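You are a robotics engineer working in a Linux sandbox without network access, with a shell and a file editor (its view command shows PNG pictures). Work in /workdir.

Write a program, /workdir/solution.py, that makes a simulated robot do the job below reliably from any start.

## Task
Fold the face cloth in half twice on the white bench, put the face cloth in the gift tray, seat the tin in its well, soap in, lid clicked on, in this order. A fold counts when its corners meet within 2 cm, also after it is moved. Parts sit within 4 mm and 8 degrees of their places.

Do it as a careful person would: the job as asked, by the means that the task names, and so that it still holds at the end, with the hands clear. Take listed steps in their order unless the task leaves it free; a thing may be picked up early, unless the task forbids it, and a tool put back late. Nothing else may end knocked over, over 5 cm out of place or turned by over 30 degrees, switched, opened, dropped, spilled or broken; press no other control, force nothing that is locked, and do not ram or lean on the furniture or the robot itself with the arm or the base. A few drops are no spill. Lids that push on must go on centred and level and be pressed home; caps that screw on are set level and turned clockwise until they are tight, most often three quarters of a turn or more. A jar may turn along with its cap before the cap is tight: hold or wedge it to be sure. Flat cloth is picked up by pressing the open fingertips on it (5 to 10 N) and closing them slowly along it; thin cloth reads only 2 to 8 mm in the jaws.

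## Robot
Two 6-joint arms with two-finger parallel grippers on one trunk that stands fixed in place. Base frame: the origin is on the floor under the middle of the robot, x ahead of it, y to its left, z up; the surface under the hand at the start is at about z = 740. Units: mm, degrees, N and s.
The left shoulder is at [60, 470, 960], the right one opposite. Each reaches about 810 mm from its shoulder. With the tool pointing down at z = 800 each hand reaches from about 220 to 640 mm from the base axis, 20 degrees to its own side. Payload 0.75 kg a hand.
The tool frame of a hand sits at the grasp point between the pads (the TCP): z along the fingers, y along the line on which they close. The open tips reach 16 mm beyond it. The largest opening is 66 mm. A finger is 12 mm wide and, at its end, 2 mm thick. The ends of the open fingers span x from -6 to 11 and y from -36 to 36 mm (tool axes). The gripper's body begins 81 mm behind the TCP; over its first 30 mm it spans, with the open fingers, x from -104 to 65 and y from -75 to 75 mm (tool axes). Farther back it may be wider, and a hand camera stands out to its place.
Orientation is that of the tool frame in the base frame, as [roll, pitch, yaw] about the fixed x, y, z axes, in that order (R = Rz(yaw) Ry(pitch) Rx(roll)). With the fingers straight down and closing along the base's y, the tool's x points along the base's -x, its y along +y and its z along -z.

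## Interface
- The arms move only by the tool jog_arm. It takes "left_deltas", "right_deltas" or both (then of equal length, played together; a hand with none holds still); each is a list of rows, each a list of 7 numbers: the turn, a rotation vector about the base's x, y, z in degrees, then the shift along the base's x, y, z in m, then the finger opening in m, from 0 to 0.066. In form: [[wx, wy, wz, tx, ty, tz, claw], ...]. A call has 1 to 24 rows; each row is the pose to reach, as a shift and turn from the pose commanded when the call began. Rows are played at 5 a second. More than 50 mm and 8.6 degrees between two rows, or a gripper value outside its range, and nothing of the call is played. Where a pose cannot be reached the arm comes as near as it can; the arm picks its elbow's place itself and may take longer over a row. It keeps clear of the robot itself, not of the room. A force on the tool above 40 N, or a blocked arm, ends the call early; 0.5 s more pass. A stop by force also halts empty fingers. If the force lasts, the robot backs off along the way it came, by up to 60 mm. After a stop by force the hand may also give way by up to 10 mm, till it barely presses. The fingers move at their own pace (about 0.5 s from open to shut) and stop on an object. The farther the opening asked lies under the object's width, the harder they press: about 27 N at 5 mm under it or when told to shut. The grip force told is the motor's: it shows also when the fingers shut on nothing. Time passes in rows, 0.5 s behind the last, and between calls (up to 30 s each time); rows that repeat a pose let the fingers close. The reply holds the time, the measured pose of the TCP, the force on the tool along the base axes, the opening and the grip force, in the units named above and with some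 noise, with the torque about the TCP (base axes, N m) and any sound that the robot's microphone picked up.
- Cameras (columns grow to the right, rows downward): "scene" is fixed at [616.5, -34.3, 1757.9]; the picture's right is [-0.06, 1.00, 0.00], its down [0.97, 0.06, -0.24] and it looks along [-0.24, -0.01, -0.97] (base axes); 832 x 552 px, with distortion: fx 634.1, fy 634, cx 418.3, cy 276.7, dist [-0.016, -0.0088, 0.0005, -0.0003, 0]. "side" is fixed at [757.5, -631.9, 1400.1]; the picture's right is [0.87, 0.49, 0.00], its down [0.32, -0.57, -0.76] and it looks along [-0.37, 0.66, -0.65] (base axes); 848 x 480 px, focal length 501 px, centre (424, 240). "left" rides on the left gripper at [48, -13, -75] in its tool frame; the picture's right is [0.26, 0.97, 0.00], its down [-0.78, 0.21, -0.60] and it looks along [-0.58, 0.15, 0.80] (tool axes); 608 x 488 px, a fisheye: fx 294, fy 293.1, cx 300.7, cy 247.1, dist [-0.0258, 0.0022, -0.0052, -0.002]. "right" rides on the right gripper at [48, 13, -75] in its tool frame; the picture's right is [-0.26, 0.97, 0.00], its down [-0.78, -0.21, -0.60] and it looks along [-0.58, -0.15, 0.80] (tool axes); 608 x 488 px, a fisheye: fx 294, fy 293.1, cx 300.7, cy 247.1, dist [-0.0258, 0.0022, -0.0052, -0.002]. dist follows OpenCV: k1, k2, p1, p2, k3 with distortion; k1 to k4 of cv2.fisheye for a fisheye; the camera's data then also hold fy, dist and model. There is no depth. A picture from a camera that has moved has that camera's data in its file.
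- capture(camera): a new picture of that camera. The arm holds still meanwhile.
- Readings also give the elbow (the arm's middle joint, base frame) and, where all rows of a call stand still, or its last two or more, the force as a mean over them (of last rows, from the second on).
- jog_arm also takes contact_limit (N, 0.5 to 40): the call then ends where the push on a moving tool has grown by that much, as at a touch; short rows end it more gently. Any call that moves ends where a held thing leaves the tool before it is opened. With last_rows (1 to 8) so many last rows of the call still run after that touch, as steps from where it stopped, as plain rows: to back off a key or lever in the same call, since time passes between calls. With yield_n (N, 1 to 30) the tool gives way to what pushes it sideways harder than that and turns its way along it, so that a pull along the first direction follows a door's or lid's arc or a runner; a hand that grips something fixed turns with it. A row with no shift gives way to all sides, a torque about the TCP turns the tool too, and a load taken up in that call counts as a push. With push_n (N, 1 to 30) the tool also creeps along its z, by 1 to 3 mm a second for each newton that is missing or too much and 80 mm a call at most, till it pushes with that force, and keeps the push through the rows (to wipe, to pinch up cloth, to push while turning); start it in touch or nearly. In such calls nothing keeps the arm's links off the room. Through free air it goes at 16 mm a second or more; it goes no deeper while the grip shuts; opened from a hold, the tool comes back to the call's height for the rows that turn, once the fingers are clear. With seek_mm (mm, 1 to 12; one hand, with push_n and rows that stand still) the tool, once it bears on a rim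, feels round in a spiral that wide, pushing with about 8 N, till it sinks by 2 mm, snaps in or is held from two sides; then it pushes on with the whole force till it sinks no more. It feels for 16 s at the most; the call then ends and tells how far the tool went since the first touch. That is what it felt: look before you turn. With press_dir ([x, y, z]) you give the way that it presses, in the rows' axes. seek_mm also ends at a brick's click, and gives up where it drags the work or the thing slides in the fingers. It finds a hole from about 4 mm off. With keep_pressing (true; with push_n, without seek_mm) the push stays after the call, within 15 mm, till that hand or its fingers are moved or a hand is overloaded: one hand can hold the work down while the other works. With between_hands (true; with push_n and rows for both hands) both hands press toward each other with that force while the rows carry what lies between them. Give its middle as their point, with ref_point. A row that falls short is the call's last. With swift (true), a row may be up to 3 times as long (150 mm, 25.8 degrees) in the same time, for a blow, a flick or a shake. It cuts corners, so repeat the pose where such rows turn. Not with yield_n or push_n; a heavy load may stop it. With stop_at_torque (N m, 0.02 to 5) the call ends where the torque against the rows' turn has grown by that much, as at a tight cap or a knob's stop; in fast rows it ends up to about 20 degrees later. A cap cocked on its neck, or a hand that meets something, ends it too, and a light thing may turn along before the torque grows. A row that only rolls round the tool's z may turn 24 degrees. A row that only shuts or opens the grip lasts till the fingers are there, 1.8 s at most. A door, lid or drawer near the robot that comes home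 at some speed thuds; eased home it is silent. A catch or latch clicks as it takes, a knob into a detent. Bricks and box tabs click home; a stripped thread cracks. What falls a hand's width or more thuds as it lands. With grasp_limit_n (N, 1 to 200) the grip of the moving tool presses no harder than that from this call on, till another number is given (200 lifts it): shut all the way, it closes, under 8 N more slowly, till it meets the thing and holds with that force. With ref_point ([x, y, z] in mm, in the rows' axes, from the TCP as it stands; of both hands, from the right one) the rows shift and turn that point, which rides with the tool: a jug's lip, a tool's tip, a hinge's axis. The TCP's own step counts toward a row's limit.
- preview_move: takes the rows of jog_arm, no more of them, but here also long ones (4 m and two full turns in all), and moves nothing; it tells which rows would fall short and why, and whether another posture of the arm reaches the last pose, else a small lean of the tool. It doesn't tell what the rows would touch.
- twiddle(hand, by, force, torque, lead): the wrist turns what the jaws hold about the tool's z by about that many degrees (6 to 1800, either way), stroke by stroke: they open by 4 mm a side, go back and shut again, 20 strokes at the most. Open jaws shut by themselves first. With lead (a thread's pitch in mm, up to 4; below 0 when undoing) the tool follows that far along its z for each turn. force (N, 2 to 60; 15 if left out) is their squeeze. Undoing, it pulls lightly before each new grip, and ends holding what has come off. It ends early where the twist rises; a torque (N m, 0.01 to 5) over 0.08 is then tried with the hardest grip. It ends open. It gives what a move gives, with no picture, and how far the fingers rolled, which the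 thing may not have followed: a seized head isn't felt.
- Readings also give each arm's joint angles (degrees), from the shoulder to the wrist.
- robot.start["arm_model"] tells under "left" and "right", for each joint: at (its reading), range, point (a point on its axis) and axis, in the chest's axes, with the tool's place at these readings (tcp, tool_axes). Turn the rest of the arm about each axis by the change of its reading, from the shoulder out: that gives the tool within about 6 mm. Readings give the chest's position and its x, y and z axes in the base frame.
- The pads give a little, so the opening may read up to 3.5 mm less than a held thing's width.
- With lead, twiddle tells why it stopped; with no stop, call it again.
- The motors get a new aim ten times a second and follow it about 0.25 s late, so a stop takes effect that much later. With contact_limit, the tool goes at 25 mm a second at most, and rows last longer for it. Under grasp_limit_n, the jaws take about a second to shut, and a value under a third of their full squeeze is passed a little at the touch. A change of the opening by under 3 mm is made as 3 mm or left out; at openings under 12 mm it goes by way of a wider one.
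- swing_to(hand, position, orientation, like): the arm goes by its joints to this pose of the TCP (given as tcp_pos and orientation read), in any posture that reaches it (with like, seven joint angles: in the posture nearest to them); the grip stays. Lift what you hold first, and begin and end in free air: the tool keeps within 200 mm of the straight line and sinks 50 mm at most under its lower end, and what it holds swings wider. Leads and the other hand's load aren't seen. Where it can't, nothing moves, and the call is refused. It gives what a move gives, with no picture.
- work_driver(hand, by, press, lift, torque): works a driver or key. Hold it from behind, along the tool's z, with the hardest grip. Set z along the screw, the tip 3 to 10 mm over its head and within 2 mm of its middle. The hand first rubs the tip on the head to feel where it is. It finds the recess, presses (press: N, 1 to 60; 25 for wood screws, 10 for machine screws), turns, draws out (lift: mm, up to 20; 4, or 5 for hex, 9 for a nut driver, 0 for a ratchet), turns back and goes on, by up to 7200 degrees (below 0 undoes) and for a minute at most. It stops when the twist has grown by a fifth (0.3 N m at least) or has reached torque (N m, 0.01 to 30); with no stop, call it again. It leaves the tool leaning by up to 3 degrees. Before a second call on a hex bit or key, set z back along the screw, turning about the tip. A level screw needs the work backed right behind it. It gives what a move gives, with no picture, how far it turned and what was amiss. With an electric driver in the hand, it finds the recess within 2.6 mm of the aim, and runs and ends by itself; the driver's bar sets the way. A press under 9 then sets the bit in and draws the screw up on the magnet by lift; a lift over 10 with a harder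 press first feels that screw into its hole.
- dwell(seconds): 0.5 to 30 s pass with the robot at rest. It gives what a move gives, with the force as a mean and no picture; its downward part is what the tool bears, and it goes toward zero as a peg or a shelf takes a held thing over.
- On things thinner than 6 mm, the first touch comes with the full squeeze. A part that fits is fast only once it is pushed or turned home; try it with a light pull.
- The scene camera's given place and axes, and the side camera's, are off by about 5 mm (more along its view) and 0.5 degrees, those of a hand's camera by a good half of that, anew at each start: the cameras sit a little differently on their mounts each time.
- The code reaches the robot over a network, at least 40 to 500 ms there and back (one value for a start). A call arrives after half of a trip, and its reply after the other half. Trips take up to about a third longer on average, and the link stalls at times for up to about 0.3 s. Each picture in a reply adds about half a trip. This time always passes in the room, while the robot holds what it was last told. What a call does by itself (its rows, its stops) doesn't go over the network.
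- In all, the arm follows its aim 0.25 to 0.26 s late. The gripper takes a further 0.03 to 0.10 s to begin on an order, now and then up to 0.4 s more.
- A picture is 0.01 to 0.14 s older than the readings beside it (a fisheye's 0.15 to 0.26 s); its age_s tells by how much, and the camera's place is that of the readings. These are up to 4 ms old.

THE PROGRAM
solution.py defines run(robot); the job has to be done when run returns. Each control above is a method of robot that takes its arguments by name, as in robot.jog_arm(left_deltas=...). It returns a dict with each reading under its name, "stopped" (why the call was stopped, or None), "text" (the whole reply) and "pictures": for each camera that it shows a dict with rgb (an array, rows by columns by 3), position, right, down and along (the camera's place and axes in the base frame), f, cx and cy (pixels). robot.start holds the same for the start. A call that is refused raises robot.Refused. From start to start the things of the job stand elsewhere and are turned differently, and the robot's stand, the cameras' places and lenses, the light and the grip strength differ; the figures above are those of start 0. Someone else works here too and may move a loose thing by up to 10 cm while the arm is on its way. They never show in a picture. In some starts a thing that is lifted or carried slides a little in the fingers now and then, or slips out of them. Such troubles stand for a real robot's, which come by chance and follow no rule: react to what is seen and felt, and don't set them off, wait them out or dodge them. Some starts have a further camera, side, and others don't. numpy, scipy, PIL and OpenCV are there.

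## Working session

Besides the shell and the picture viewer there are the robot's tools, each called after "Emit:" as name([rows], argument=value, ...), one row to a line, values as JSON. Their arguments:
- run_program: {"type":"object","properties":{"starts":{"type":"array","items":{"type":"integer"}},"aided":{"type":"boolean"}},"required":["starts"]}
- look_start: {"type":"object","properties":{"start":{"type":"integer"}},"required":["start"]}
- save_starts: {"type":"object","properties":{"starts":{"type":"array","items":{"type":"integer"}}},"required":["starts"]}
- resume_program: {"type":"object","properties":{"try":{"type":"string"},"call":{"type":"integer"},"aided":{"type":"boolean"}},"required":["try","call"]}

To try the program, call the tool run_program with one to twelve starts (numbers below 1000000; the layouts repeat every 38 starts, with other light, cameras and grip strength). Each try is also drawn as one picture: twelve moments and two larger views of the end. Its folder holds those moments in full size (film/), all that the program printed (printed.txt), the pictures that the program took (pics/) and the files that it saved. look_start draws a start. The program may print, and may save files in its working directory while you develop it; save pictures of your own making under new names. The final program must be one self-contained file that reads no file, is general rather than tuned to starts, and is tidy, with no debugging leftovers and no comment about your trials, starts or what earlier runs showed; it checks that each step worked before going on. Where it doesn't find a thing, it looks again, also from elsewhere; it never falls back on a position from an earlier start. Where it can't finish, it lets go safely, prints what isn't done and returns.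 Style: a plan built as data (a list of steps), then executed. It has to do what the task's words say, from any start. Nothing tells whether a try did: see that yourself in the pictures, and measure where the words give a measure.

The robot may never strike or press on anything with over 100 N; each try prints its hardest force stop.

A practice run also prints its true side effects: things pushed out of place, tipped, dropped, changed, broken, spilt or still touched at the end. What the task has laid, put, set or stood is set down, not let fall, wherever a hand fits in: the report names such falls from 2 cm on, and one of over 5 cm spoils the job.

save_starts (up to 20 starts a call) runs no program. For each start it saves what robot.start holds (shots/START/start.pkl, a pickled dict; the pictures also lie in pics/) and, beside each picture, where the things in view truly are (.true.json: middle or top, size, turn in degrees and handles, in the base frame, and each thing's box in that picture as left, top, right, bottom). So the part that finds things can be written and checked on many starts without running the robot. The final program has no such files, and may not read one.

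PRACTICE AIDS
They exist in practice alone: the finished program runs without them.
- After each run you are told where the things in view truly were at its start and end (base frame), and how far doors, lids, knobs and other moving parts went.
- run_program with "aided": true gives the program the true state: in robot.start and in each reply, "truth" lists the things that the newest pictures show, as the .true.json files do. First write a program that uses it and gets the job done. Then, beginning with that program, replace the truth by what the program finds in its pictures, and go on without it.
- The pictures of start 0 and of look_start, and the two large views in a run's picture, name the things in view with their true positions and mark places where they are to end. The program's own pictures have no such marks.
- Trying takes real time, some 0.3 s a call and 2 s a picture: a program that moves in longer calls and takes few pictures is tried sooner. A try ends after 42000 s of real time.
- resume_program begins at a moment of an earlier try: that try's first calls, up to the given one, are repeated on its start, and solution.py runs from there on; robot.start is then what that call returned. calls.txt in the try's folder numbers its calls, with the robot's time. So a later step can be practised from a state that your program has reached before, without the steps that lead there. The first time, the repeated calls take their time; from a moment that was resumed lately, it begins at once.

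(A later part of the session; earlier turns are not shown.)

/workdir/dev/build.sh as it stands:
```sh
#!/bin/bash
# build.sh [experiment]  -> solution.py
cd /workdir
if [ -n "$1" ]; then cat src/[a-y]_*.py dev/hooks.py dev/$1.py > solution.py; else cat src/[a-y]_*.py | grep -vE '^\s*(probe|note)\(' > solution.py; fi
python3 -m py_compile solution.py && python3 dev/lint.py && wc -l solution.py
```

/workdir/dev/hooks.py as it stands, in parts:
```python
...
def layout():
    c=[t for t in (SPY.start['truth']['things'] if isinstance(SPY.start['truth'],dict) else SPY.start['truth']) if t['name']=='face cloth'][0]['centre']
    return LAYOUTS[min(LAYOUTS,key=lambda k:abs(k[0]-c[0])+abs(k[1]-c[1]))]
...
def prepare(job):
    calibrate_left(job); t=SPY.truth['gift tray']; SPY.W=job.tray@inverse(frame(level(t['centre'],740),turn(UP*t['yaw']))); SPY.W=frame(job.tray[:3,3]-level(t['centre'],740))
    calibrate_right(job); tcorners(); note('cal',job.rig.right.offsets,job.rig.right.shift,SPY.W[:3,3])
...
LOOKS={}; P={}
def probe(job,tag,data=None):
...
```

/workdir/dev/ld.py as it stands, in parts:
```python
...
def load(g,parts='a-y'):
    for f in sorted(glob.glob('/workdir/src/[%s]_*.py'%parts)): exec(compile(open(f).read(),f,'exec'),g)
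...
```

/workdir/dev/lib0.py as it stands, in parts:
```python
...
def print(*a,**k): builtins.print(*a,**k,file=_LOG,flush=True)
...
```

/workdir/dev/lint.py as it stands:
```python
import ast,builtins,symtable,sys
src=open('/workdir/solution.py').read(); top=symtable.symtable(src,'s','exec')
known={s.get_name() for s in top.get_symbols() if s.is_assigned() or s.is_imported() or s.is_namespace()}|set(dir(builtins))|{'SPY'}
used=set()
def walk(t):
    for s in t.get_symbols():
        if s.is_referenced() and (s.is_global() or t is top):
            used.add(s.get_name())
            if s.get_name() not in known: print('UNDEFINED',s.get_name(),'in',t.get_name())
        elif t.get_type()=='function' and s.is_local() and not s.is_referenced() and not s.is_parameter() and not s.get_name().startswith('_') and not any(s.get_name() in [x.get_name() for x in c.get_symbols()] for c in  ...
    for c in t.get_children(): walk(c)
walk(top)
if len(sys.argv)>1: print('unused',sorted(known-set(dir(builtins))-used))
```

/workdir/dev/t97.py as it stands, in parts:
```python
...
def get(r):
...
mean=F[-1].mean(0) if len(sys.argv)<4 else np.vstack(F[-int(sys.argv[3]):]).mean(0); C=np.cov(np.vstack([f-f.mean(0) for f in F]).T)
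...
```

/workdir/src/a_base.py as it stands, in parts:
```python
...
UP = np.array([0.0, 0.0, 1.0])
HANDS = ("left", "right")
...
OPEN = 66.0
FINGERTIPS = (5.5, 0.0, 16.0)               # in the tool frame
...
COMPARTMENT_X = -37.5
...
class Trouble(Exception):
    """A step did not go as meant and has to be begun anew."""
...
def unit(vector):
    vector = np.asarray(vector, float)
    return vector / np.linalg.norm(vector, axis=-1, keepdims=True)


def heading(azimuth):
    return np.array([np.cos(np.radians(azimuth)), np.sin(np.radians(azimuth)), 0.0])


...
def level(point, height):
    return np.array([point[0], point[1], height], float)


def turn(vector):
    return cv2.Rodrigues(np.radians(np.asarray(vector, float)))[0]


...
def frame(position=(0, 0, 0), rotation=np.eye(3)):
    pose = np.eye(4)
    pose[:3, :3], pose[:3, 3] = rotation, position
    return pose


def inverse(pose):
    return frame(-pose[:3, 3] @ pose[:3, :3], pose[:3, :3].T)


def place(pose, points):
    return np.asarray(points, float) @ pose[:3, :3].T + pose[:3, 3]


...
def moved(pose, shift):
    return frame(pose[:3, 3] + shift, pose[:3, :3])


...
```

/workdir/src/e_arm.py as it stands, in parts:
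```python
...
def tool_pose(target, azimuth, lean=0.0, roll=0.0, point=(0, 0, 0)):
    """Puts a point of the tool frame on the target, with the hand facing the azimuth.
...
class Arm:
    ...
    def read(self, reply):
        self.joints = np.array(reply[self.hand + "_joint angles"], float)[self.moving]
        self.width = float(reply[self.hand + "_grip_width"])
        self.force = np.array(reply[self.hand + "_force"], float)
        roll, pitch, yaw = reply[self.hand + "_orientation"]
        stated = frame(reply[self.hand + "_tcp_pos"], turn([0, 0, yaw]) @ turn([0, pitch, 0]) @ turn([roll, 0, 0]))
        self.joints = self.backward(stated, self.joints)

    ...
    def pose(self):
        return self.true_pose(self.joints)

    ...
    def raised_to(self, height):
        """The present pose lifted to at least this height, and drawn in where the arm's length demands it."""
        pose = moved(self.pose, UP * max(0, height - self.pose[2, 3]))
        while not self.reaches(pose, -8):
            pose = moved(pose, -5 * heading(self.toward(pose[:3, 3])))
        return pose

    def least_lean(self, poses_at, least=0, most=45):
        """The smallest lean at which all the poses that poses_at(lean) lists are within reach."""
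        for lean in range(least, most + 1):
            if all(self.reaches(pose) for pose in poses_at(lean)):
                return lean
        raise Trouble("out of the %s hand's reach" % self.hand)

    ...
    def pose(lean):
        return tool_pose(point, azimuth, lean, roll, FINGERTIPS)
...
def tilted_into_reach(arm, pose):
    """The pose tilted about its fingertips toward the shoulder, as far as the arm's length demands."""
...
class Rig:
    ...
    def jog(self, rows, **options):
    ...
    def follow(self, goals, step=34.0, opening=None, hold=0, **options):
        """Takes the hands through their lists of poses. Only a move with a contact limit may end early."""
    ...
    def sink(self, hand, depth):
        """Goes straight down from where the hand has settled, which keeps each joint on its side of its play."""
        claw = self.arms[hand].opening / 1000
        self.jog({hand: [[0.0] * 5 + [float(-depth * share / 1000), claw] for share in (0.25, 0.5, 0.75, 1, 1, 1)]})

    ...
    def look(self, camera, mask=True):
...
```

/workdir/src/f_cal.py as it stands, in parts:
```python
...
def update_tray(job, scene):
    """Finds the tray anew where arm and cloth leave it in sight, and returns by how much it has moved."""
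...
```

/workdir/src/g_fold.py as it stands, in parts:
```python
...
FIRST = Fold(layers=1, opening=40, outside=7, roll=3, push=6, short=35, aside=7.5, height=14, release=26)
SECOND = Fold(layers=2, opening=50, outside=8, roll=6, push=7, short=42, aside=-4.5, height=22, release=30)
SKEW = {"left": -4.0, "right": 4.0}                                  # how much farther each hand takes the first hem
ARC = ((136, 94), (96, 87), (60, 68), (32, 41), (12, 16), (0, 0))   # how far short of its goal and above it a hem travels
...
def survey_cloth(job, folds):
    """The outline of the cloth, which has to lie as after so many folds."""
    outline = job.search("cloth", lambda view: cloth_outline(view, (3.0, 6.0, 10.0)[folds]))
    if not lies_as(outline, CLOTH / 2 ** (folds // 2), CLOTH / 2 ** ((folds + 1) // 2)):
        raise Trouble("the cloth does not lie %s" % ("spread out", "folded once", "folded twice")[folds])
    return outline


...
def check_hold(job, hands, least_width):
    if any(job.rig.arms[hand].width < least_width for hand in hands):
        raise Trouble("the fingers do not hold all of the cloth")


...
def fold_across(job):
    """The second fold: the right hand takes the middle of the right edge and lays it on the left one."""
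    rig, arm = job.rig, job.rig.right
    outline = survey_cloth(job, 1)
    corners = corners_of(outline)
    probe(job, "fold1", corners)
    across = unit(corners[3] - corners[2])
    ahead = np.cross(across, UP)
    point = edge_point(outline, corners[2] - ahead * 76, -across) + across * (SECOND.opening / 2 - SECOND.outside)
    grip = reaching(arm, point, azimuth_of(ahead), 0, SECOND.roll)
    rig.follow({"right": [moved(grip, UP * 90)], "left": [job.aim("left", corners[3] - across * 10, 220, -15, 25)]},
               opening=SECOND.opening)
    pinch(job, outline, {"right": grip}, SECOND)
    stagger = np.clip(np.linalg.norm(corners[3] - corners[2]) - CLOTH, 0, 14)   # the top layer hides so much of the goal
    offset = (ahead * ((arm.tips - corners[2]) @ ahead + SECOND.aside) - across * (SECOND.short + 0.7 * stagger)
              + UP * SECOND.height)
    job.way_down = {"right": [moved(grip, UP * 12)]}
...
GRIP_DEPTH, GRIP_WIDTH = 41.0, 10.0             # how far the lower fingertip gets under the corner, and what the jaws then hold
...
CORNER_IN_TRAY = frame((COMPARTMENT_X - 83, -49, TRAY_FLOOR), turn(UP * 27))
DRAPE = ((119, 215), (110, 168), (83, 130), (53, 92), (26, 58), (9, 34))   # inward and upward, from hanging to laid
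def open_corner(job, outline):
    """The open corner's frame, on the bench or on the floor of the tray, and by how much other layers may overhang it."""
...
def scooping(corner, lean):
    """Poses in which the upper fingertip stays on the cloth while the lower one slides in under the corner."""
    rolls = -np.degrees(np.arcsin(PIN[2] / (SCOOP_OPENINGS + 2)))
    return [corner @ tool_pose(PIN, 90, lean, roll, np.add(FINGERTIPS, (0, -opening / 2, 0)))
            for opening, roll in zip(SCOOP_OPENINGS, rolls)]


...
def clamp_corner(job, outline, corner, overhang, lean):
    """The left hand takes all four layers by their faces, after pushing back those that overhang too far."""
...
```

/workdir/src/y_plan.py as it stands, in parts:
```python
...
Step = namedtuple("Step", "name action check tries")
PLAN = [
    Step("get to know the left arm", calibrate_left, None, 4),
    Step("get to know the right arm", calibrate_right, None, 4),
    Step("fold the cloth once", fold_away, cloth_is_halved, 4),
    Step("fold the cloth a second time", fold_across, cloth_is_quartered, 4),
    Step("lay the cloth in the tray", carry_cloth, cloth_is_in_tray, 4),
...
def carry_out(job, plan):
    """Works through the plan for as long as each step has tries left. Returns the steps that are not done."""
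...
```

```bash
cd /workdir; python3 dev/t97.py 046,047,048,049 048,049 1 2>&1 | tail -12; cat dev/t96.py; python3 dev/t96.py 048,049 | cut -c1-200; grep -n "spot" runs/049_start2166/out.txt | tail -14 | cut -c1-200
```

```text
folds  -5.0   2.0  -4.2  -3.6   6.9  -2.4
folds  -5.0   0.5  -5.2  -5.3   4.4  -3.7
folds  -5.8   1.4  -7.5  -5.6   3.1  -4.8
folds  -4.9   0.2  -2.8  -5.9   9.3  -4.7
sd      3.0   2.7   3.5   4.0   4.7   4.7
delta  -5.4   6.2  -3.9   9.5  -5.6  15.6 sd   2.9   3.2   3.2   4.6   3.4   4.8
now after>20 24.8%  before>20 7.7%
w 0.3 hem x, c0 y, c1 y, top x, top y   0.1  -4.1   4.3  -3.4  -6.7 after>20 8.8%  before>20 5.9%
w 1 hem x, c0 y, c1 y, top x, top y  -0.4  -3.7   3.8  -4.1  -4.8 after>20 11.0%  before>20 2.8%
# final corner offsets in D, and the best common shifts of the folds
from ld import *
load(globals())
I=lambda a:' '.join('%5.1f'%x for x in np.ravel(a)); A=[];B=[]
for r in sys.argv[1:]:
  for run in sorted(glob.glob('runs/%s_*'%r)):
    pr=pickle.load(open(run+'/log.pkl','rb'))['extra']['probe']; g={}
    for p in pr: g.setdefault(p[0],p)
    if 'carried' not in g: continue
    for L,t in((A,'fold2'),(B,'carried')):
        c=place(inverse(g[t][5]@frame(rotation=turn(UP*45))),g[t][2]); L.append((c-c[3])[:,:2])
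A,B=np.array(A),np.array(B)
for n,X in(('before',A),('after',B),('delta',B-A)):
    print(n,'K rel c3: c0 c1 c2',I(X[:,:3].mean(0)),'sd',I(X[:,:3].std(0)),'| c1-c2',I((X[:,1]-X[:,2]).mean(0)),I((X[:,1]-X[:,2]).std(0)))
from scipy.optimize import minimize
def sp(X,p):
    X=X.copy(); X[:,0]+=p[:2]; X[:,1]+=p[:2]*[-1,1]+p[2:]; X[:,2]+=p[2:]; return np.linalg.norm(X[:,:,None]-X[:,None],axis=3).max((1,2))
res=minimize(lambda p:np.mean(sp(B,p)**4)+.5*np.mean(sp(A,p)**4),np.zeros(4),method='Powell').x
print('best shift: hem (x,y), top half (x,y)',I(res)); print(np.sort(sp(B,np.zeros(4))).round()); print(np.sort(sp(B,res)).round(),np.sort(sp(A,res)).round())
181:spot [310. 134. 756.]
184:## spot lid true [311.7 132.2 752. ] tilt 10 in tray [ 101.6 -243.1   18.5] tips-top [-4.6  5.1 72.1] fit-true [ 1.2 -1.5 -0.1] tilt 10.3 sup 0.84 seen 1.00
197:spot [365. -40. 756.]
200:## spot lid true [364.7 -34.8 746. ] tilt 0 in tray [ 263.3 -175.7   12.5] tips-top [ 0.3 -1.8 71. ] fit-true [ 2.  -1.1  1.7] tilt 0.1 sup 0.90 seen 1.00
214:spot [424. -86. 756.]
217:spot [426.  -84.2 756. ]
232:spot [424. -86. 756.]
235:spot [424.5 -84.2 756. ]
250:spot [424. -86. 756.]
253:spot [424.5 -82.7 756. ]
268:spot [424. -86. 756.]
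271:spot [426.  -84.2 756. ]
286:spot [424. -86. 756.]
289:spot [424.5 -84.2 756. ]Traceback (most recent call last):
  File "/workdir/dev/t96.py", line 14, in <module>
    print(n,'K rel c3: c0 c1 c2',I(X[:,:3].mean(0)),'sd',I(X[:,:3].std(0)),'| c1-c2',I((X[:,1]-X[:,2]).mean(0)),I((X[:,1]-X[:,2]).std(0)))
                                   ~^^^^^^
IndexError: too many indices for array: array is 1-dimensional, but 2 were indexed
```

```bash
cd /workdir; cat > dev/t98.py <<'E'
# per start, in K rel c3: fold1 result, fold2 result, carry delta
from ld import *
load(globals())
I=lambda a:' '.join('%3d'%round(x) for x in np.ravel(a)); 
for r in sys.argv[1:]:
  X=[]
  for run in sorted(glob.glob('runs/%s_*'%r)):
    pr=pickle.load(open(run+'/log.pkl','rb'))['extra']['probe']; g={}
    for p in pr: g.setdefault(p[0],p)
    if 'carried' not in g: continue
    K=inverse(g['fold2'][5]@frame(rotation=turn(UP*45))); f1=place(K,g['fold1'][2]); A=place(K,g['fold2'][2]); B=place(inverse(g['carried'][5]@frame(rotation=turn(UP*45))),g['carried'][2])
    a=(A-A[3])[:3,:2]; b=(B-B[3])[:3,:2]; sp=lambda c:np.linalg.norm(c[:,None,:2]-c[:,:2],axis=2).max()
    row=np.r_[(f1[0]-f1[3])[:2],(f1[1]-f1[2])[:2],a.ravel(),(b-a).ravel(),b.ravel()]; X.append(row)
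    print(run[-4:],'L%2d'%(int(run[-4:])%38),'f1',I(row[:4]),'| f2',I(a),'| d',I(b-a),'| end',I(b),'| %2d %2d'%(round(sp(A)),round(sp(B))),'c3K',I(A[3,:2]),'w3 %.1f'%g['pinch3'][4]['left'],'w1',I([10*g['lift1'][4][h] for h in HANDS]))
  X=np.array(X)
  for n,v in(('mean',X.mean(0)),('sd  ',X.std(0))): print(n,'    f1',I(v[:4]),'| f2',I(v[4:10]),'| d',I(v[10:16]),'| end',I(v[16:]))
E
python3 dev/t98.py 047 048 049
```

```text
2090 L 0 f1  -2   1  -5   0 | f2  -2   2  -1   1  10   0 | d  -6   8  -7  11 -10  16 | end  -8  10  -8  12   0  17 | 12 17 c3K  -2   0 w3 9.4 w1  42  42
2091 L 1 f1   0   2  -5  -2 | f2   0   3 -11  -2   1   2 | d  -6   8  -6  10 -11  17 | end  -6  11 -17   8 -10  19 | 13 21 c3K   1   3 w3 9.4 w1  60  39
2092 L 2 f1  -8  -4 -10   2 | f2  -7  -2  -6  -6   3  -5 | d  -5   5  -6   6  -8   9 | end -12   3 -12   0  -5   4 | 10 13 c3K   2   5 w3 10.9 w1  44  44
2097 L 7 f1  -4   3  -5   1 | f2  -3   3  -8  -4   5  -1 | d -17  13 -17  18 -20  21 | end -20  16 -25  14 -15  20 | 13 29 c3K   2   1 w3 9.2 w1  41  41
2098 L 8 f1  -5   0 -10   0 | f2  -2   0  -5  -4   8  -1 | d  -5   6  -7  10  -9  13 | end  -7   6 -13   7  -1  12 | 13 14 c3K   1   2 w3 9.6 w1  40  56
2107 L17 f1  -5  -2  -9  -6 | f2  -4   0  -2 -10   6  -3 | d  -1   5  -4   8  -5  13 | end  -5   6  -6  -2   1  10 | 10 13 c3K   1   6 w3 10.1 w1  55  27
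2108 L18 f1  -7  -3 -11   1 | f2  -6  -2  -8 -12  -1  -9 | d  -1   5  -3   7  -2  11 | end  -7   3 -10  -4  -3   2 | 14 11 c3K   4   5 w3 9.4 w1  42  59
2110 L20 f1 -12   0 -10   5 | f2 -10   0  -5  -3   5  -5 | d  -1   4  -4   7  -5  12 | end -11   5  -9   5   0   7 | 16 12 c3K   0   1 w3 9.7 w1  40  40
2111 L21 f1 -13  -3 -12   7 | f2 -11  -1  -6  -4  -1  -8 | d -20   7 -18   8 -20  12 | end -31   6 -24   4 -21   4 | 12 32 c3K   6   5 w3 9.8 w1  42  40
2119 L29 f1  -6  -2 -10  -2 | f2  -6  -2  -5  -7   2  -4 | d  -4   6  -4  10  -2  13 | end  -9   3  -9   2   0   9 |  9 11 c3K   3   2 w3 9.3 w1  38  38
2125 L35 f1  -6   1  -6   0 | f2  -6   3  -4  -7   5  -6 | d -12  11 -14  15 -14  17 | end -18  15 -18   8  -9  11 | 14 23 c3K   4   0 w3 10.1 w1  42  42
2127 L37 f1  -7  -1 -10  -1 | f2  -3   1  -2  -7  10  -4 | d  -2   5  -5   9  -6  16 | end  -5   6  -7   2   4  12 | 14 15 c3K   0   3 w3 10.6 w1  57  65
mean     f1  -6  -1  -9   0 | f2  -5   1  -5  -5   4  -4 | d  -7   7  -8  10  -9  14 | end -12   7 -13   5  -5  11
sd       f1   4   2   2   3 | f2   3   2   3   3   4   3 | d   6   3   5   3   6   3 | end   7   4   6   5   7   6
2128 L 0 f1  -1   2  -3  -4 | f2  -1   3  -4  -2  11   3 | d  -4   5  -2   6  -4  12 | end  -5   8  -6   4   7  15 | 16 18 c3K  -1  -2 w3 9.6 w1  40  40
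2129 L 1 f1  -3   2  -5   1 | f2  -3   3  -5  -5   8  -3 | d -12   7 -10  16 -14  21 | end -15  10 -15  11  -6  18 | 13 19 c3K  -1   3 w3 8.8 w1  37  53
2130 L 2 f1  -9  -1 -10   8 | f2 -10  -1  -9 -10   0 -11 | d  -4   0  -2   5  -4  10 | end -14  -1 -11  -5  -4  -1 | 14 14 c3K   5   6 w3 9.8 w1  42  39
2135 L 7 f1  -6   1  -6   1 | f2  -2   2 -12  -6   1  -5 | d  -4   8   1   9   0  14 | end  -6  11 -12   3   1   9 | 14 14 c3K   5   4 w3 9.3 w1  42  38
2136 L 8 f1 -11  -4 -15   3 | f2 -10   0  -6  -2  -1  -3 | d  -3   1  -6  12  -8  18 | end -13   1 -12  11  -9  15 | 10 18 c3K   6   2 w3 9.2 w1  38  40
2145 L17 f1  -3   2  -5   1 | f2  -3   3  -1  -3   9  -4 | d  -3   9   0   7  -2  13 | end  -6  12  -1   4   8   9 | 14 14 c3K  -1   2 w3 9.8 w1  40  58
2146 L18 f1  -5  -1  -9   4 | f2  -6   1  -8  -9   4  -8 | d  -4   5  -1   3  -3  14 | end -10   6  -9  -5   1   5 | 13 14 c3K   4   3 w3 10.1 w1  44  57
2148 L20 f1  -7   0  -7   1 | f2  -7   1  -7  -6   4  -2 | d  -7  11  -3  15  -7  20 | end -14  12 -10   9  -3  18 | 12 19 c3K  -1   1 w3 10.3 w1  43  43
2149 L21 f1 -11  -3 -11   4 | f2  -9  -2 -15  -9 -10 -10 | d  -9   6  -5   4  -7   9 | end -18   4 -19  -5 -17  -1 | 17 20 c3K   7   5 w3 8.4 w1  53  40
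2157 L29 f1  -4   3  -5   0 | f2  -4   3  -4  -1   9   1 | d  -5   7  -4   9  -8  15 | end  -9  10  -8   8   1  15 | 13 15 c3K  -1  -1 w3 9.4 w1  42  40
2163 L35 f1  -7  -1 -12  -3 | f2  -6  -1  -6 -12   5  -6 | d  -5  10  -4   8  -6  18 | end -11  10  -9  -3  -1  11 | 13 17 c3K   5   5 w3 9.2 w1  55  40
2165 L37 f1 -10   3 -13   7 | f2  -9   4 -14  -3  -2  -9 | d  -4   2  -1   9  -3  15 | end -13   6 -15   5  -5   6 | 15 16 c3K   7   1 w3 9.2 w1  40  37
mean     f1  -6   0  -8   2 | f2  -6   1  -8  -6   3  -5 | d  -5   6  -3   9  -5  15 | end -11   7 -11   3  -2  10
sd       f1   3   2   4   3 | f2   3   2   4   3   6   4 | d   3   3   3   4   4   4 | end   4   4   4   6   7   6
2166 L 0 f1  -8   0  -7   3 | f2  -6   1  -5  -4   6  -4 | d  -2   5  -1   5  -2   9 | end  -8   6  -6   1   4   5 | 13 13 c3K   2   1 w3 10.6 w1  43  41
2167 L 1 f1  -7   1  -8   2 | f2  -5   3  -2  -4  12  -4 | d -13  10 -10  19 -14  28 | end -18  13 -12  15  -2  25 | 18 25 c3K  -1   2 w3 8.4 w1  41  52
2168 L 2 f1  -7  -6 -10   2 | f2  -6  -5  -4 -12   7  -8 | d  -5  11  -5  16  -5  19 | end -11   6 -10   4   2  11 | 13 14 c3K   1   6 w3 9.3 w1  41  49
2169 L 3 f1  -5   0 -11   5 | f2  -5   0  -2  -6   9  -8 | d  -8   3  -9  12  -7  20 | end -13   3 -11   6   1  13 | 16 17 c3K   5   3 w3 9.6 w1  42  39
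2170 L 4 f1  -8  -4  -9   2 | f2  -5  -2  -3  -8   9  -5 | d  -4   5  -4   7  -6  16 | end  -9   3  -7  -1   3  10 | 14 15 c3K   0   4 w3 9.7 w1  41  57
2171 L 5 f1  -5  -1  -5  -2 | f2  -3   0  -6  -9   9  -6 | d  -4   3  -2   4  -5   6 | end  -7   3  -7  -4   4   0 | 15 12 c3K   0   3 w3 9.2 w1  40  56
2172 L 6 f1  -6  -2  -5   2 | f2  -3   0  -3  -6  11  -6 | d  -4   8  -3   8  -4  15 | end  -7   8  -6   2   6   9 | 15 14 c3K   0   3 w3 9.4 w1  39  41
2173 L 7 f1  -4   5  -5   4 | f2  -4   5  -3  -4  11  -3 | d  -6   2  -4   9  -6  13 | end -10   7  -7   5   5  10 | 17 15 c3K   0  -1 w3 10.0 w1  43  40
2174 L 8 f1  -7  -5 -12   2 | f2  -6  -5  -1  -5   8  -4 | d  -3   6  -1   8  -1  17 | end  -9   1  -3   3   6  14 | 14 20 c3K   2   4 w3 9.6 w1  40  40
2175 L 9 f1  -3   1 -11   3 | f2  -2   2   5  -1  15   0 | d  -4  11  -6  12  -5  17 | end  -6  13  -1  10  10  16 | 17 19 c3K  -2   0 w3 10.3 w1  59  42
2176 L10 f1  -7   4  -7   2 | f2  -5   4  -2  -3  10   1 | d -10   9 -10  20 -10  23 | end -15  13 -12  17   0  23 | 15 23 c3K  -2  -2 w3 9.9 w1  39  41
2177 L11 f1  -9  -4 -11   5 | f2  -8  -3  -5 -10   7  -9 | d  -4   4  -2   6  -5  14 | end -12   1  -7  -4   2   5 | 16 14 c3K   1   3 w3 10.1 w1  56  60
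mean     f1  -6  -1  -8   3 | f2  -5   0  -3  -6   9  -5 | d  -6   6  -5  10  -6  16 | end -10   7  -7   5   4  12
sd       f1   2   3   2   2 | f2   2   3   3   3   3   3 | d   3   3   3   5   3   6 | end   3   4   3   6   3   7
```

```bash
cd /workdir; cat > dev/t99.py <<'E'
# per stage: corners in the tool frame / relative to c2, sorted by the carry's delta
from ld import *
load(globals())
I=lambda a:' '.join('%3d'%round(x) for x in np.ravel(a)); R=[]
for r in sys.argv[1:]:
  for run in sorted(glob.glob('runs/%s_*'%r)):
    pr=pickle.load(open(run+'/log.pkl','rb'))['extra']['probe']; g={}
    for p in pr: g.setdefault(p[0],p)
    if 'carried' not in g: continue
    D0=inverse(g['fold2'][5]); D1=inverse(g['carried'][5])
    A=place(D0,g['fold2'][2]); B=place(D1,g['carried'][2]); d=(B-B[2])-(A-A[2])
    def tool(t,D):
        P=g[t][8]['left']; c=g[t][2]; low=place(P,np.add(FINGERTIPS,(0,g[t][4]['left']/2,0)))
        return (c-low)@D[:3,:3].T
    lean=lambda t,D:np.degrees(np.arcsin((D[:3,:3]@g[t][8]['left'][:3,2])[1]))
    o=place(D1,g['open3'][2]); dn=place(D1,g['down3'][2]); tp=place(D0,g['touch3'][2]); un=place(D0,g['under3'][2])
    low=place(D1,place(g['down3'][8]['left'],np.add(FINGERTIPS,(0,5,0))))
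    R.append((d[3,0],run[-4:],'L%2d'%(int(run[-4:])%38),'d3',I(d[3,:2]),'d0',I(d[0,:2]),'d1',I(d[1,:2]),'| c3',I(A[3,:2]),'c2',I(A[2,:2]),'| under c3',I(un[3]),'| pinch c3',I(tool('pinch3',D0)[3]),'c2',I(tool('pinch3',D0)[2]),'| down c3',I(tool('down3',D1)[3]),'c2',I(tool('down3',D1)[2]),'z %d'%low[2],'| open c3',I(o[3]),'| end c3',I(B[3,:2]),'c2',I(B[2,:2]),'lean %d %d'%(lean('pinch3',D0),lean('down3',D1))))
for r in sorted(R): print(*r[1:])
E
python3 dev/t99.py 048 049
```

```text
2171 L 5 d3   7  -1 d0   2  -2 d1   3   1 | c3  -2   2 c2   8   5 | under c3  32   2   6 | pinch c3  -2   2   2 c2 -11   0  29 | down c3  -1   2   2 c2  -9   6  28 z 32 | open c3  27   1  15 | end c3  13  -6 c2  16  -3 lean 6 3
2166 L 0 d3   8  -6 d0   3  -4 d1   4  -3 | c3   0   2 c2   8   3 | under c3  32   7   5 | pinch c3  -1   6   1 c2 -12   1  33 | down c3  -1   7   2 c2 -13   5  33 z 33 | open c3  25   6  17 | end c3  12  -4 c2  12   3 lean 0 0
2145 L17 d3  10  -8 d0   2  -4 d1   5  -3 | c3  -1   1 c2   8   4 | under c3  32  -2   4 | pinch c3  -1   0   1 c2 -14   1  34 | down c3   0  -5  -1 c2 -12   5  31 z 33 | open c3  27  -8  12 | end c3  16 -15 c2  15  -3 lean 18 9
2130 L 2 d3  10  -4 d0   7  -7 d1   5  -2 | c3  -1   8 c2   7   0 | under c3  32   4   5 | pinch c3  -2   4   1 c2 -14   2  35 | down c3   1   0   2 c2 -11   0  35 z 32 | open c3  27   1  18 | end c3  12  -6 c2  10 -10 lean 0 0
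2135 L 7 d3  10 -10 d0   2  -7 d1   4  -3 | c3   1   6 c2   5   3 | under c3  34   3   4 | pinch c3   1   6   2 c2 -14   4  35 | down c3   2   1   0 c2 -13   4  32 z 33 | open c3  29   2  17 | end c3  14  -8 c2   8  -1 lean 7 3
2128 L 0 d3  11  -6 d0   5  -5 d1   6  -3 | c3   1  -2 c2   6   8 | under c3  33  -1   4 | pinch c3  -1  -1   1 c2 -11   8  31 | down c3   0  -2   1 c2 -11  11  30 z 34 | open c3  31  -2  17 | end c3  19 -10 c2  13   6 lean 2 0
2149 L21 d3  11  -1 d0   1  -3 d1   5  -1 | c3   2   9 c2   2  -5 | under c3  32   6   7 | pinch c3  -2   6   4 c2 -14 -13  33 | down c3   0   5   3 c2 -13 -11  34 z 35 | open c3  28   0  19 | end c3  28  -8 c2  17 -21 lean 2 0
2146 L18 d3  12  -8 d0   6  -7 d1   8  -6 | c3   1   5 c2   9   2 | under c3  33   5   5 | pinch c3   0   4   2 c2 -12  -1  34 | down c3   2   2   0 c2 -11   3  31 z 33 | open c3  26   5  15 | end c3  18  -7 c2  15  -2 lean 9 4
2173 L 7 d3  13  -5 d0   7  -7 d1   4  -1 | c3   1  -1 c2  11   5 | under c3  32  -1   3 | pinch c3   0   0  -1 c2 -10   2  28 | down c3   2  -3  -2 c2  -8   4  26 z 33 | open c3  27  -3  15 | end c3  21  -6 c2  18   4 lean 12 6
2177 L11 d3  13  -7 d0   8  -6 d1   8  -4 | c3  -1   3 c2  10   1 | under c3  33   1   4 | pinch c3  -1   2  -2 c2 -10  -1  26 | down c3   0   4   1 c2  -8   5  28 z 33 | open c3  27   3  18 | end c3  23 -10 c2  21  -5 lean 8 3
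2174 L 8 d3  13 -11 d0   7  -9 d1   6  -6 | c3  -1   5 c2   7   7 | under c3  31   2   5 | pinch c3   0   4   1 c2 -13   3  32 | down c3   0   2   1 c2 -12   4  32 z 35 | open c3  28   1  19 | end c3  16 -14 c2  11   0 lean 3 1
2165 L37 d3  13  -9 d0   9 -10 d1   7  -3 | c3   4   6 c2   9  -2 | under c3  34   4   3 | pinch c3   2   6   1 c2 -11  -6  31 | down c3   3   3  -3 c2 -10  -2  29 z 33 | open c3  27  -3   3 | end c3  24  -7 c2  15  -6 lean 17 8
2172 L 6 d3  14  -7 d0   5  -4 d1   6  -4 | c3  -2   2 c2  10   6 | under c3  31   1   4 | pinch c3  -2   3   0 c2  -9   5  25 | down c3   0   2   0 c2  -6   7  24 z 34 | open c3  29   0  14 | end c3  20  -9 c2  18   2 lean 2 1
2170 L 4 d3  15  -7 d0   9  -7 d1   8  -5 | c3  -3   2 c2   7   5 | under c3  27   1   5 | pinch c3  -1   4   2 c2 -13   2  33 | down c3   1   3   1 c2 -10   4  32 z 33 | open c3  27   3  18 | end c3  18 -10 c2  13  -1 lean 0 0
2175 L 9 d3  16  -8 d0   5  -3 d1   3  -4 | c3  -1  -1 c2  10   9 | under c3  37  -4   4 | pinch c3   2  -3  -1 c2 -10   7  29 | down c3   2  -4   0 c2  -8  15  27 z 32 | open c3  29  -3  17 | end c3  19 -11 c2  15   8 lean 12 5
2157 L29 d3  16  -5 d0   7  -4 d1   6  -2 | c3   0  -1 c2   6   5 | under c3  33  -4   3 | pinch c3   2  -2  -2 c2 -12  -1  31 | down c3   2   0  -2 c2 -13   7  30 z 34 | open c3  30   2  17 | end c3  21  -8 c2  12   4 lean 8 4
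2163 L35 d3  16  -9 d0   6  -5 d1   8  -5 | c3   0   7 c2   8   6 | under c3  33   8   5 | pinch c3  -1   9   3 c2 -12   4  33 | down c3   0   3  -1 c2 -11   4  29 z 33 | open c3  29   0  10 | end c3  24 -10 c2  15  -2 lean 9 4
2168 L 2 d3  17 -10 d0   6  -6 d1   2  -2 | c3  -3   5 c2   7   4 | under c3  31   4   5 | pinch c3  -2   7   1 c2 -12   4  30 | down c3   0   3   1 c2 -10   4  29 z 32 | open c3  30   0  15 | end c3  27 -11 c2  20  -3 lean 0 0
2148 L20 d3  19  -9 d0   5  -7 d1   6  -1 | c3  -1   0 c2   3   1 | under c3  33  -5   4 | pinch c3   0  -5  -2 c2 -12  -4  31 | down c3   0   1   0 c2 -12   7  32 z 36 | open c3  30  -2  16 | end c3  29 -13 c2  14  -2 lean 3 1
2136 L 8 d3  19  -7 d0  16  -8 d1   5  -3 | c3   2   6 c2   4   3 | under c3  33  10   5 | pinch c3  -1  11   2 c2 -14  -7  33 | down c3   0  10   1 c2 -13  -3  33 z 34 | open c3  31   7  17 | end c3  27  -2 c2  10   3 lean 2 1
2169 L 3 d3  20  -9 d0  12 -13 d1   5  -7 | c3   2   5 c2  13   6 | under c3  29   5   4 | pinch c3   2   7   2 c2  -8   7  29 | down c3   2   4   0 c2  -7   5  26 z 33 | open c3  29   2  16 | end c3  29  -9 c2  20   1 lean 1 1
2176 L10 d3  23  -9 d0  10 -10 d1   2  -2 | c3   1  -3 c2   7   5 | under c3  34  -6   3 | pinch c3   0  -3  -1 c2  -9   2  27 | down c3   1  -3   0 c2  -9   6  27 z 34 | open c3  39 -14   3 | end c3  38 -14 c2  22   3 lean 7 3
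2129 L 1 d3  25  -5 d0  12  -8 d1   6  -1 | c3  -3   2 c2   5   5 | under c3  33  -1   5 | pinch c3  -3   0   0 c2 -14   0  30 | down c3  -1  -4   1 c2 -13   3  30 z 31 | open c3  32 -10  11 | end c3  36 -12 c2  19  -3 lean 16 8
2167 L 1 d3  30 -10 d0  14 -13 d1   9  -4 | c3  -2   1 c2   9   7 | under c3  35   1   6 | pinch c3  -2   3   1 c2 -14   2  27 | down c3  -1  -1   1 c2 -13   5  26 z 35 | open c3  32 -10  17 | end c3  38 -16 c2  19   0 lean 15 8
```

```bash
cd /workdir; cat > dev/t100.py <<'E'
# fold 1 details
from ld import *
load(globals())
I=lambda a:' '.join('%5.1f'%x for x in np.ravel(a)); 
for r in sys.argv[1:]:
  X=[]
  for run in sorted(glob.glob('runs/%s_*'%r)):
    pr=pickle.load(open(run+'/log.pkl','rb'))['extra']['probe']; g={}
    for p in pr: g.setdefault(p[0],p)
    if 'fold1' not in g: continue
    f=g['fold1'][2]; ac=unit(level(f[3]-f[2],0)); ah=np.cross(ac,UP); dn=g['down1']; c=dn[2]; t=dn[3]
    row=[(c[3]-t['left'])@ah,(c[2]-t['right'])@ah,(f[0]-t['left'])@ah,(f[1]-t['right'])@ah,(f[3]-c[3])@ah,(f[2]-c[2])@ah,(f[0]-f[3])@ah,(f[1]-f[2])@ah,dn[5]['left'],dn[5]['right'],dn[4]['left'],dn[4]['right'],t['left'][2]-740,t['right'][2]-740,(f[0]-f[3])@ac,(f[1]-f[2])@ac]
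    X.append(row)
    if len(sys.argv)==2: print(run[-4:],I(row))
  X=np.array(X); print(r,'far-tip L R | end-tip L R | far slide L R | result L R | slid | w | z | across\n',I(X.mean(0)),'\n',I(X.std(0)))
E
python3 dev/t100.py 046 047 048; python3 dev/t100.py 049; cat dev/rbuild2.sh; ls dev/x2[0-2].py
```

```text
046 far-tip L R | end-tip L R | far slide L R | result L R | slid | w | z | across
  34.9  37.0  37.5  39.2   1.3   0.3   1.2   1.9   4.8   0.4   4.1   4.3  14.7  14.2   6.6   7.9 
   3.6   3.4   3.8   3.5   1.4   1.1   4.2   3.8   6.7   0.7   0.4   0.6   0.7   0.8   4.1   3.5
047 far-tip L R | end-tip L R | far slide L R | result L R | slid | w | z | across
  36.1  35.6  35.9  36.1   0.3   0.1  -0.6   0.5   4.5   1.6   4.5   4.2  14.2  14.3   6.2   8.6 
   2.3   3.2   2.7   4.9   0.9   0.3   2.2   3.2   6.4   1.9   0.7   1.0   0.8   0.6   3.5   2.5
048 far-tip L R | end-tip L R | far slide L R | result L R | slid | w | z | across
  35.5  36.8  36.6  39.0   0.8   0.3   0.3   1.8   4.2   0.4   4.2   4.1  14.1  14.4   6.4   8.5 
   2.7   3.0   4.2   3.2   2.0   0.8   2.3   3.3   5.5   1.1   0.6   0.6   0.7   0.6   3.2   3.6
2166  37.2  31.0  37.6  34.3   0.0   0.0   0.3   3.3   5.2   3.0   4.3   4.1  15.1  13.9   8.0   6.9
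2167  35.4  35.5  34.1  39.1  -2.9   1.1   1.5   2.6   0.0   0.0   3.8   4.9  13.4  13.9   6.9   7.8
2168  40.8  34.7  35.1  37.1   0.0   0.0  -5.7   2.4   3.0   5.5   4.1   4.9  13.2  14.0   7.2   9.9
2169  36.0  34.6  37.4  39.3   1.1   0.0   0.3   4.7   0.0   4.0   3.9   3.9  13.4  15.0   5.0  10.7
2170  39.9  34.8  37.1  37.1   1.0   0.0  -3.8   2.2   0.0   0.0   4.1   5.7  14.2  14.3   8.1   8.9
2171  36.5  37.7  37.7  36.0   1.9   0.0  -0.7  -1.7   0.0   0.0   4.0   5.3  14.9  13.9   5.0   5.1
2172  35.4  31.5  34.9  34.9   1.0   1.1  -1.5   2.4   0.0   6.5   3.7   3.9  13.8  12.8   6.1   4.8
2173  33.3  32.4  41.4  36.6   3.0   0.0   5.1   4.1   0.0   0.0   4.3   4.0  14.1  14.3   3.9   4.9
2174  40.0  34.7  34.6  36.7   0.0   0.1  -5.4   2.0   2.0   8.5   4.0   3.6  14.2  13.1   7.5  11.9
2175  44.8  32.8  38.0  36.4  -7.4   0.9   0.7   2.7  36.5   6.5   5.9   4.2  12.4  13.8   3.1  11.4
2176  38.9  34.9  46.5  37.3   3.3   0.0   4.3   2.3   2.5   6.5   3.9   3.9  13.9  13.8   6.8   6.9
2177  37.6  32.8  35.8  38.0   2.0   0.0  -3.8   5.3   0.0   0.0   5.6   6.0  14.3  14.3   9.1  10.9
049 far-tip L R | end-tip L R | far slide L R | result L R | slid | w | z | across
  38.0  34.0  37.5  36.9   0.2   0.3  -0.7   2.7   4.1   3.4   4.3   4.5  13.9  13.9   6.4   8.3 
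   3.0   1.8   3.3   1.4   2.8   0.4   3.4   1.7   9.9   3.1   0.7   0.8   0.7   0.6   1.7   2.5
#!/bin/bash
# rbuild2.sh xN RUN_startA:call ... : build for resume_program from log.pkl alone
cd /workdir; x=$1; shift
python3 - "$@" > /tmp/states.py <<'PY'
import sys,zlib,base64,pickle,numpy as np
class U(pickle.Unpickler):
    def find_class(s,m,n):
        try: return super().find_class(m,n)
        except Exception: return lambda *a:a
out=[]
for a in sys.argv[1:]:
    run,n=a.split(':'); d=U(open('runs/%s/log.pkl'%run,'rb')).load(); r=d['log'][int(n)-1][2]; T={}
    for e in [d['start']]+[e[2] for e in d['log']]:
        tr=e.get('truth'); tr=tr['things'] if isinstance(tr,dict) else tr
        for t in tr or []:
            if 'centre' in t or t['name']=='white bench': T[t['name']]=t
    W=np.eye(4); W[:2,3]=d['tray'][:2,3]-np.array(T['gift tray']['centre'][:2]); near=T['white bench'].get('top',T['white bench'].get('centre'))[0]-400
    out.append(dict(run=run,time=r['time'],tcp=r['left_tcp_pos'],cal=d['cal'],fixed=d['fixed'],tray=d['tray'],near_edge=near,W=W,truth=T,start=d['start']))
    print(run,near,W[:2,3],file=sys.stderr)
print("import zlib,base64\nSTATES=pickle.loads(zlib.decompress(base64.b64decode(%r)))"%base64.b64encode(zlib.compress(pickle.dumps(out))).decode())
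PY
cat src/[a-y]_*.py dev/hooks.py /tmp/states.py dev/resume2.py dev/$x.py > solution.py
python3 -m py_compile solution.py && python3 dev/lint.py && wc -l solution.py
dev/x20.py
dev/x21.py
dev/x22.py
```

```bash
cd /workdir; python3 dev/t97.py 048,049 048,049 1 x 2>&1 | tail -6; cat > dev/t101.py <<'E'
# cloth centre relative to the lower fingertip, from hang to release (D frame of the landing)
from ld import *
load(globals())
I=lambda a:' '.join('%3d'%round(x) for x in np.ravel(a))
for r in sys.argv[1:]:
  for run in sorted(glob.glob('runs/%s_*'%r)):
    d=pickle.load(open(run+'/log.pkl','rb')); pr=d['extra']['probe']; g={}
    for p in pr: g.setdefault(p[0],p)
    if 'carried' not in g: continue
    def cloth(n):
        for k in range(n-1,0,-1):
            tr=d['log'][k][2].get('truth'); tr=tr['things'] if isinstance(tr,dict) else tr
            for t in tr or []:
                if t['name']=='face cloth': return t
    def centre(t):
        c=cloth(g[t][1]); return np.array(c['centre'])+g[t][2].mean(0)-np.mean(c['own_corners'],0)
    D0=inverse(g['fold2'][5]); D1=inverse(g['carried'][5]); low=lambda t:place(g[t][8]['left'],np.add(FINGERTIPS,(0,5,0)))
    print(run[-4:],'start',I(place(D0,centre('fold2'))),'hang',I(D0[:3,:3]@(centre('hang3')-low('hang3'))),'down',I(place(D1,centre('down3'))),'tip',I(place(D1,low('down3'))),'end',I(place(D1,centre('carried'))),'in tray',I(place(inverse(d['tray']),centre('carried'))[:2]-(COMPARTMENT_X,0)),I(place(inverse(d['tray']),g['carried'][2][3])[:2]-(COMPARTMENT_X,0)))
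E
python3 dev/t101.py 049; cat dev/m11.py
```

```text
w 1 hem x, c0 y, c1 y, top x, top y  -0.4  -4.2   4.0  -3.8  -5.5 after>20 7.9%  before>20 1.4%
as is                         -0.2  -4.2   4.0  -3.6  -6.0 after>20 7.3%  before>20 1.7% either 8.3%
carry noise x0.6              -0.6  -3.4   4.3  -4.2  -5.1 after>20 2.5%  before>20 1.1% either 3.2%
carry mean x0.6               -1.1  -3.3   3.8  -4.9  -3.3 after>20 3.9%  before>20 0.5% either 4.1%
fold2 noise x0.65             -0.2  -5.4   3.8  -3.2  -7.1 after>20 3.5%  before>20 0.2% either 3.6%
hem slack 8                   -1.0  -3.6   3.3  -4.0  -5.9 after>20 2.0%  before>20 0.9% either 2.7%
2166 start 102   3  12 hang  13  13 -55 down 104  12  19 tip  50   2  34 end 103  11  15 in tray   6   2 -68 -52
2167 start  99   7  12 hang  13  18 -61 down 110  11  20 tip  50   2  35 end 109  11  17 in tray   9   8 -42 -49
2168 start 101   4  12 hang  14  15 -59 down 106  14  19 tip  50   2  32 end 105  13  18 in tray   5   7 -53 -51
2169 start 104   7  12 hang  14  19 -55 down 107  19  20 tip  50   2  34 end 106  19  18 in tray   4  12 -52 -48
2170 start 100   3  12 hang  14  12 -56 down 107  12  19 tip  50   2  33 end 106  12  16 in tray   8   4 -60 -56
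2171 start 101   2  12 hang  12  11 -57 down 107  13  18 tip  50   2  32 end 106  12  15 in tray   7   4 -67 -54
2172 start 101   5  12 hang  14  14 -58 down 110  14  19 tip  50   2  34 end 108  13  16 in tray   9   8 -59 -52
2173 start 102   3  13 hang  10  15 -58 down 107  12  18 tip  50   2  33 end 106  13  15 in tray   6   5 -61 -50
2174 start 102   6  12 hang  12  13 -55 down 103  11  20 tip  50   2  36 end 101   9  17 in tray   5   1 -60 -59
2175 start 103   2  13 hang  13   9 -62 down 109   8  18 tip  50   2  33 end 107   9  15 in tray  11   2 -58 -56
2176 start 100   0  13 hang  13  11 -64 down 108  16  19 tip  50   2  34 end 106  17  17 in tray   6   9 -41 -50
2177 start 102   1  12 hang  14  11 -62 down 109  12  20 tip  50   2  34 end 108  12  17 in tray   9   5 -57 -53
import sys,json,traceback; sys.path.insert(0,'/workdir/dev'); from mock import *
import os; os.chdir('/tmp')
G={}; exec(open('/workdir/solution.py').read(),G); globals().update({k:v for k,v in G.items() if k[0]!='_'})
G['probe']=G['note']=lambda *a,**k:None; G['check_hold']=G['check_unmoved']=lambda *a:None
def rect(c,w,h,az=0):
    P=[c+heading(az)*a*w/2+heading(az+90)*b*h/2 for a,b in((-1,1),(-1,-1),(1,-1),(1,1),(-1,1))]
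    return np.vstack([np.linspace(p,q,int(np.linalg.norm(q-p)),endpoint=False) for p,q in zip(P,P[1:])])
for n in map(int,sys.argv[1:]) if sys.argv[1:] else range(38):
    m=Mock(G,n); job=Job(m)
    try:
        job.park(); job.scene=job.rig.look('scene'); job.tray=find_tray(job.scene,[15,15,8,.5,.5,5]).pose; job.tray=frame(level(job.tray[:3,3],740),turn(UP*azimuth_of(job.tray[:3,0])))
        T=json.load(open('/workdir/shots/%d/pics/000_scene.true.json'%n))['things']
        pts=np.vstack([np.array(t['centre'])-[0,28,0] for t in T if 'centre' in t and t['name'] in('soap tin','soap tin lid','round soap')]+[np.array(t['centre'])-[0,135,0] for t in T if 'centre' in t and t['name']=='tin board']+[place(job.tray,(151,-111,0))])
        G['clutter']=lambda v:np.repeat(pts,5,0)
        C=np.array([t for t in T if t['name']=='face cloth'][0]['own_corners'],float); o0=rect(C.mean(0),303,303,(azimuth_of(C[1]-C[0])+45)%90-45)
        s=frame(folding_site(job.scene,o0)); far,ll=s[:2,3]
        o1=rect(place(s,(-76,-151,3)),152,302); o2=rect(place(s,(-66,-88,3)),152,152); o3=rect(place(job.tray,(COMPARTMENT_X,0,10)),152,152,azimuth_of(job.tray[:3,0])+90)
        G['cloth_end']=lambda *a:0
        for f,o,o_ in((fold_away,o0,o1),(fold_across,o1,o1),(carry_cloth,o2,o2),(carry_cloth,o3,o3)):
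            G['cloth_outline']=lambda v,h=3:o_; G['survey_cloth']=lambda job,n,o=o:(job.park(),o)[1]; f(job); assert not job.way_down
        for v in job.overviews(): pass
        print('%d:%d,%d'%(n,far,ll),m.worst[:1] or '',end=' ')
    except Exception: print('\n',n,[l.strip()[17:60] for l in traceback.format_exc().split("\n") if "line" in l][1:4],traceback.format_exc().split('\n')[-2])
```

```bash
cd /workdir; python3 - <<'E'
p='src/g_fold.py'; s=open(p).read()
s=s.replace('{"left": -4.0, "right": 4.0}','{"left": -7.0, "right": 6.0}').replace("short=42, aside=-4.5,","short=39, aside=-8.0,").replace("corners[2] - ahead * 76","corners[2] - ahead * 77")
open(p,'w').write(s)
E
cat > dev/x27.py <<'E'
LOOKS.update(down3=['left'],open3=['left'],carried=['left'])
P.update(slope=90.0,z=32)
def lower_tip_at(arm, corner, point, lean, opening, slope=None):
    return tilted_into_reach(arm, corner @ tool_pose(point, 90, lean, (slope or P['slope']) - 90, np.add(FINGERTIPS, (0, opening / 2, 0))))
def draping(arm, corner, lean, lift=False):
    k=(P['slope']-56)/34
    path=[(a+k*b,h) for (a,h),b in zip(DRAPE[:-1]+((9,P['z']),),(20,20,17,12,8,5))]
    slopes=[P['slope']]*6
    if lift: path=DRAPE; slopes=[56+34*k*s for s in (1,1,.8,.4,0,0)]
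    return [lower_tip_at(arm, corner, (GRIP_DEPTH, 0, height) + heading(12) * inward, lean, GRIP_WIDTH, s) for (inward, height),s in zip(path,slopes)]
def lay_corner(job, corner, lean):
    rig, arm = job.rig, job.rig.left
    path = draping(arm, corner, lean)
    job.way_down = {"left": path[-1:]}
    rig.follow({"left": path[1:]}, step=15, hold=1)
    for _ in range(3):
        if arm.pose[2, 3] - path[-1][2, 3] > 2.5:
            rig.sink("left", min(arm.pose[2, 3] - path[-1][2, 3], 10))
    probe(job, "down3", corner)
    job.way_down, corner = {}, moved(corner, level(arm.pose[:3, 3] - path[-1][:3, 3], 0))
    rig.jog({"left": [[0.0] * 6 + [min(opening, OPEN) / 1000] for opening in np.linspace(13, 86, 24).tolist()]})
    probe(job, "open3", corner)
    z=P['z']-28*np.cos(np.radians(P['slope']))
    way_out = [lower_tip_at(arm, corner, (inward, 0, height), lean, OPEN) for inward, height in ((6, z+1), (-14, max(z+2,32)), (-20, 60), (-20, 120))]
    rig.follow({"left": way_out[:2]}, step=3)
    rig.follow({"left": way_out[2:]}, step=15)
    probe(job, "carried", corner)
def carry_cloth(job):
    rig, arm = job.rig, job.rig.left
    outline = survey_cloth(job, 2)
    update_tray(job, job.scene)
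    corner, overhang = open_corner(job, outline)
    probe(job, "fold2", corner)
    lean = arm.least_lean(lambda lean: [moved(scooping(corner, lean)[end], UP * 30) for end in (0, -1)])
    clamp_corner(job, outline, corner, overhang, lean)
    way_back = draping(arm, corner, lean, True)
    job.way_down = {"left": way_back[-1:]}
    rig.follow({"left": way_back[-2:-1]}, step=15, hold=1)
    probe(job, "lift3", corner)
    check_hold(job, ["left"], 6.5)
    job.way_down = {"left": way_back}
    rig.follow({"left": way_back[-3::-1]}, step=18, hold=3)
    probe(job, "hang3", corner)
    lean /= 2
    for _ in range(4):
        corner = job.tray @ CORNER_IN_TRAY
        above = draping(arm, corner, lean)[0]
        rig.follow({"left": [arm.raised_to(above[2, 3]), above]}, step=22, hold=2)
        if update_tray(job, rig.look("scene")) < 8:
            return lay_corner(job, corner, lean)
    raise Trouble("the tray does not stay in place")
PLAN[4]=Step("lay the cloth in the tray", carry_cloth, cloth_is_in_tray, 1)
def experiment(job):
    prepare(job)
    P['slope']=(90.0,74.0)[layout()%2]
    left=carry_out(job,PLAN[2:5])
    if left: print('FAILED',left[0].name)
E
dev/build.sh x27; sed -e "s/^G\['probe'\]=G/G['P']['slope']=float(os.environ['SL']); G['probe']=G/" -e "s/,(carry_cloth,o3,o3)//" dev/m11.py > dev/m13.py; (SL=90 timeout 550 python3 dev/m13.py 2>&1 | tail -15 > /tmp/a.txt &  SL=74 timeout 550 python3 dev/m13.py 2>&1 | tail -15 > /tmp/b.txt; wait); cat /tmp/a.txt; echo; cat /tmp/b.txt
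```

```text
1849 solution.py
0:425,22  1:425,-42  2:425,50  3:425,22  4:426,50  5:474,50  6:430,6  7:436,-18  8:436,14  9:425,50  10:432,6  11:426,10  12:425,50  13:425,50  14:474,86  15:425,50  16:426,22  17:425,-38  18:488,50  19:426,-2  20:425,34  21:425,50  22:434,50  23:430,14  24:428,30  25:425,6  26:425,50  27:425,10  28:436,50  29:428,-6  30:425,50  31:425,50  32:436,50  33:425,50  34:425,10  35:478,34  36:434,14  37:440,-58  
0:425,22  1:425,-42  2:425,50  3:425,22  4:426,50  5:474,50  6:430,6  7:436,-18  8:436,14  9:425,50  10:432,6  11:426,10  12:425,50  13:425,50  14:474,86  15:425,50  16:426,22  17:425,-38  18:488,50  19:426,-2  20:425,34  21:425,50  22:434,50  23:430,14  24:428,30  25:425,6  26:425,50  27:425,10  28:436,50  29:428,-6  30:425,50  31:425,50  32:436,50  33:425,50  34:425,10  35:478,34  36:434,14  37:440,-58  
```

```bash
cd /workdir; python3 -c "print(2204%38)"
```

```text
0
```

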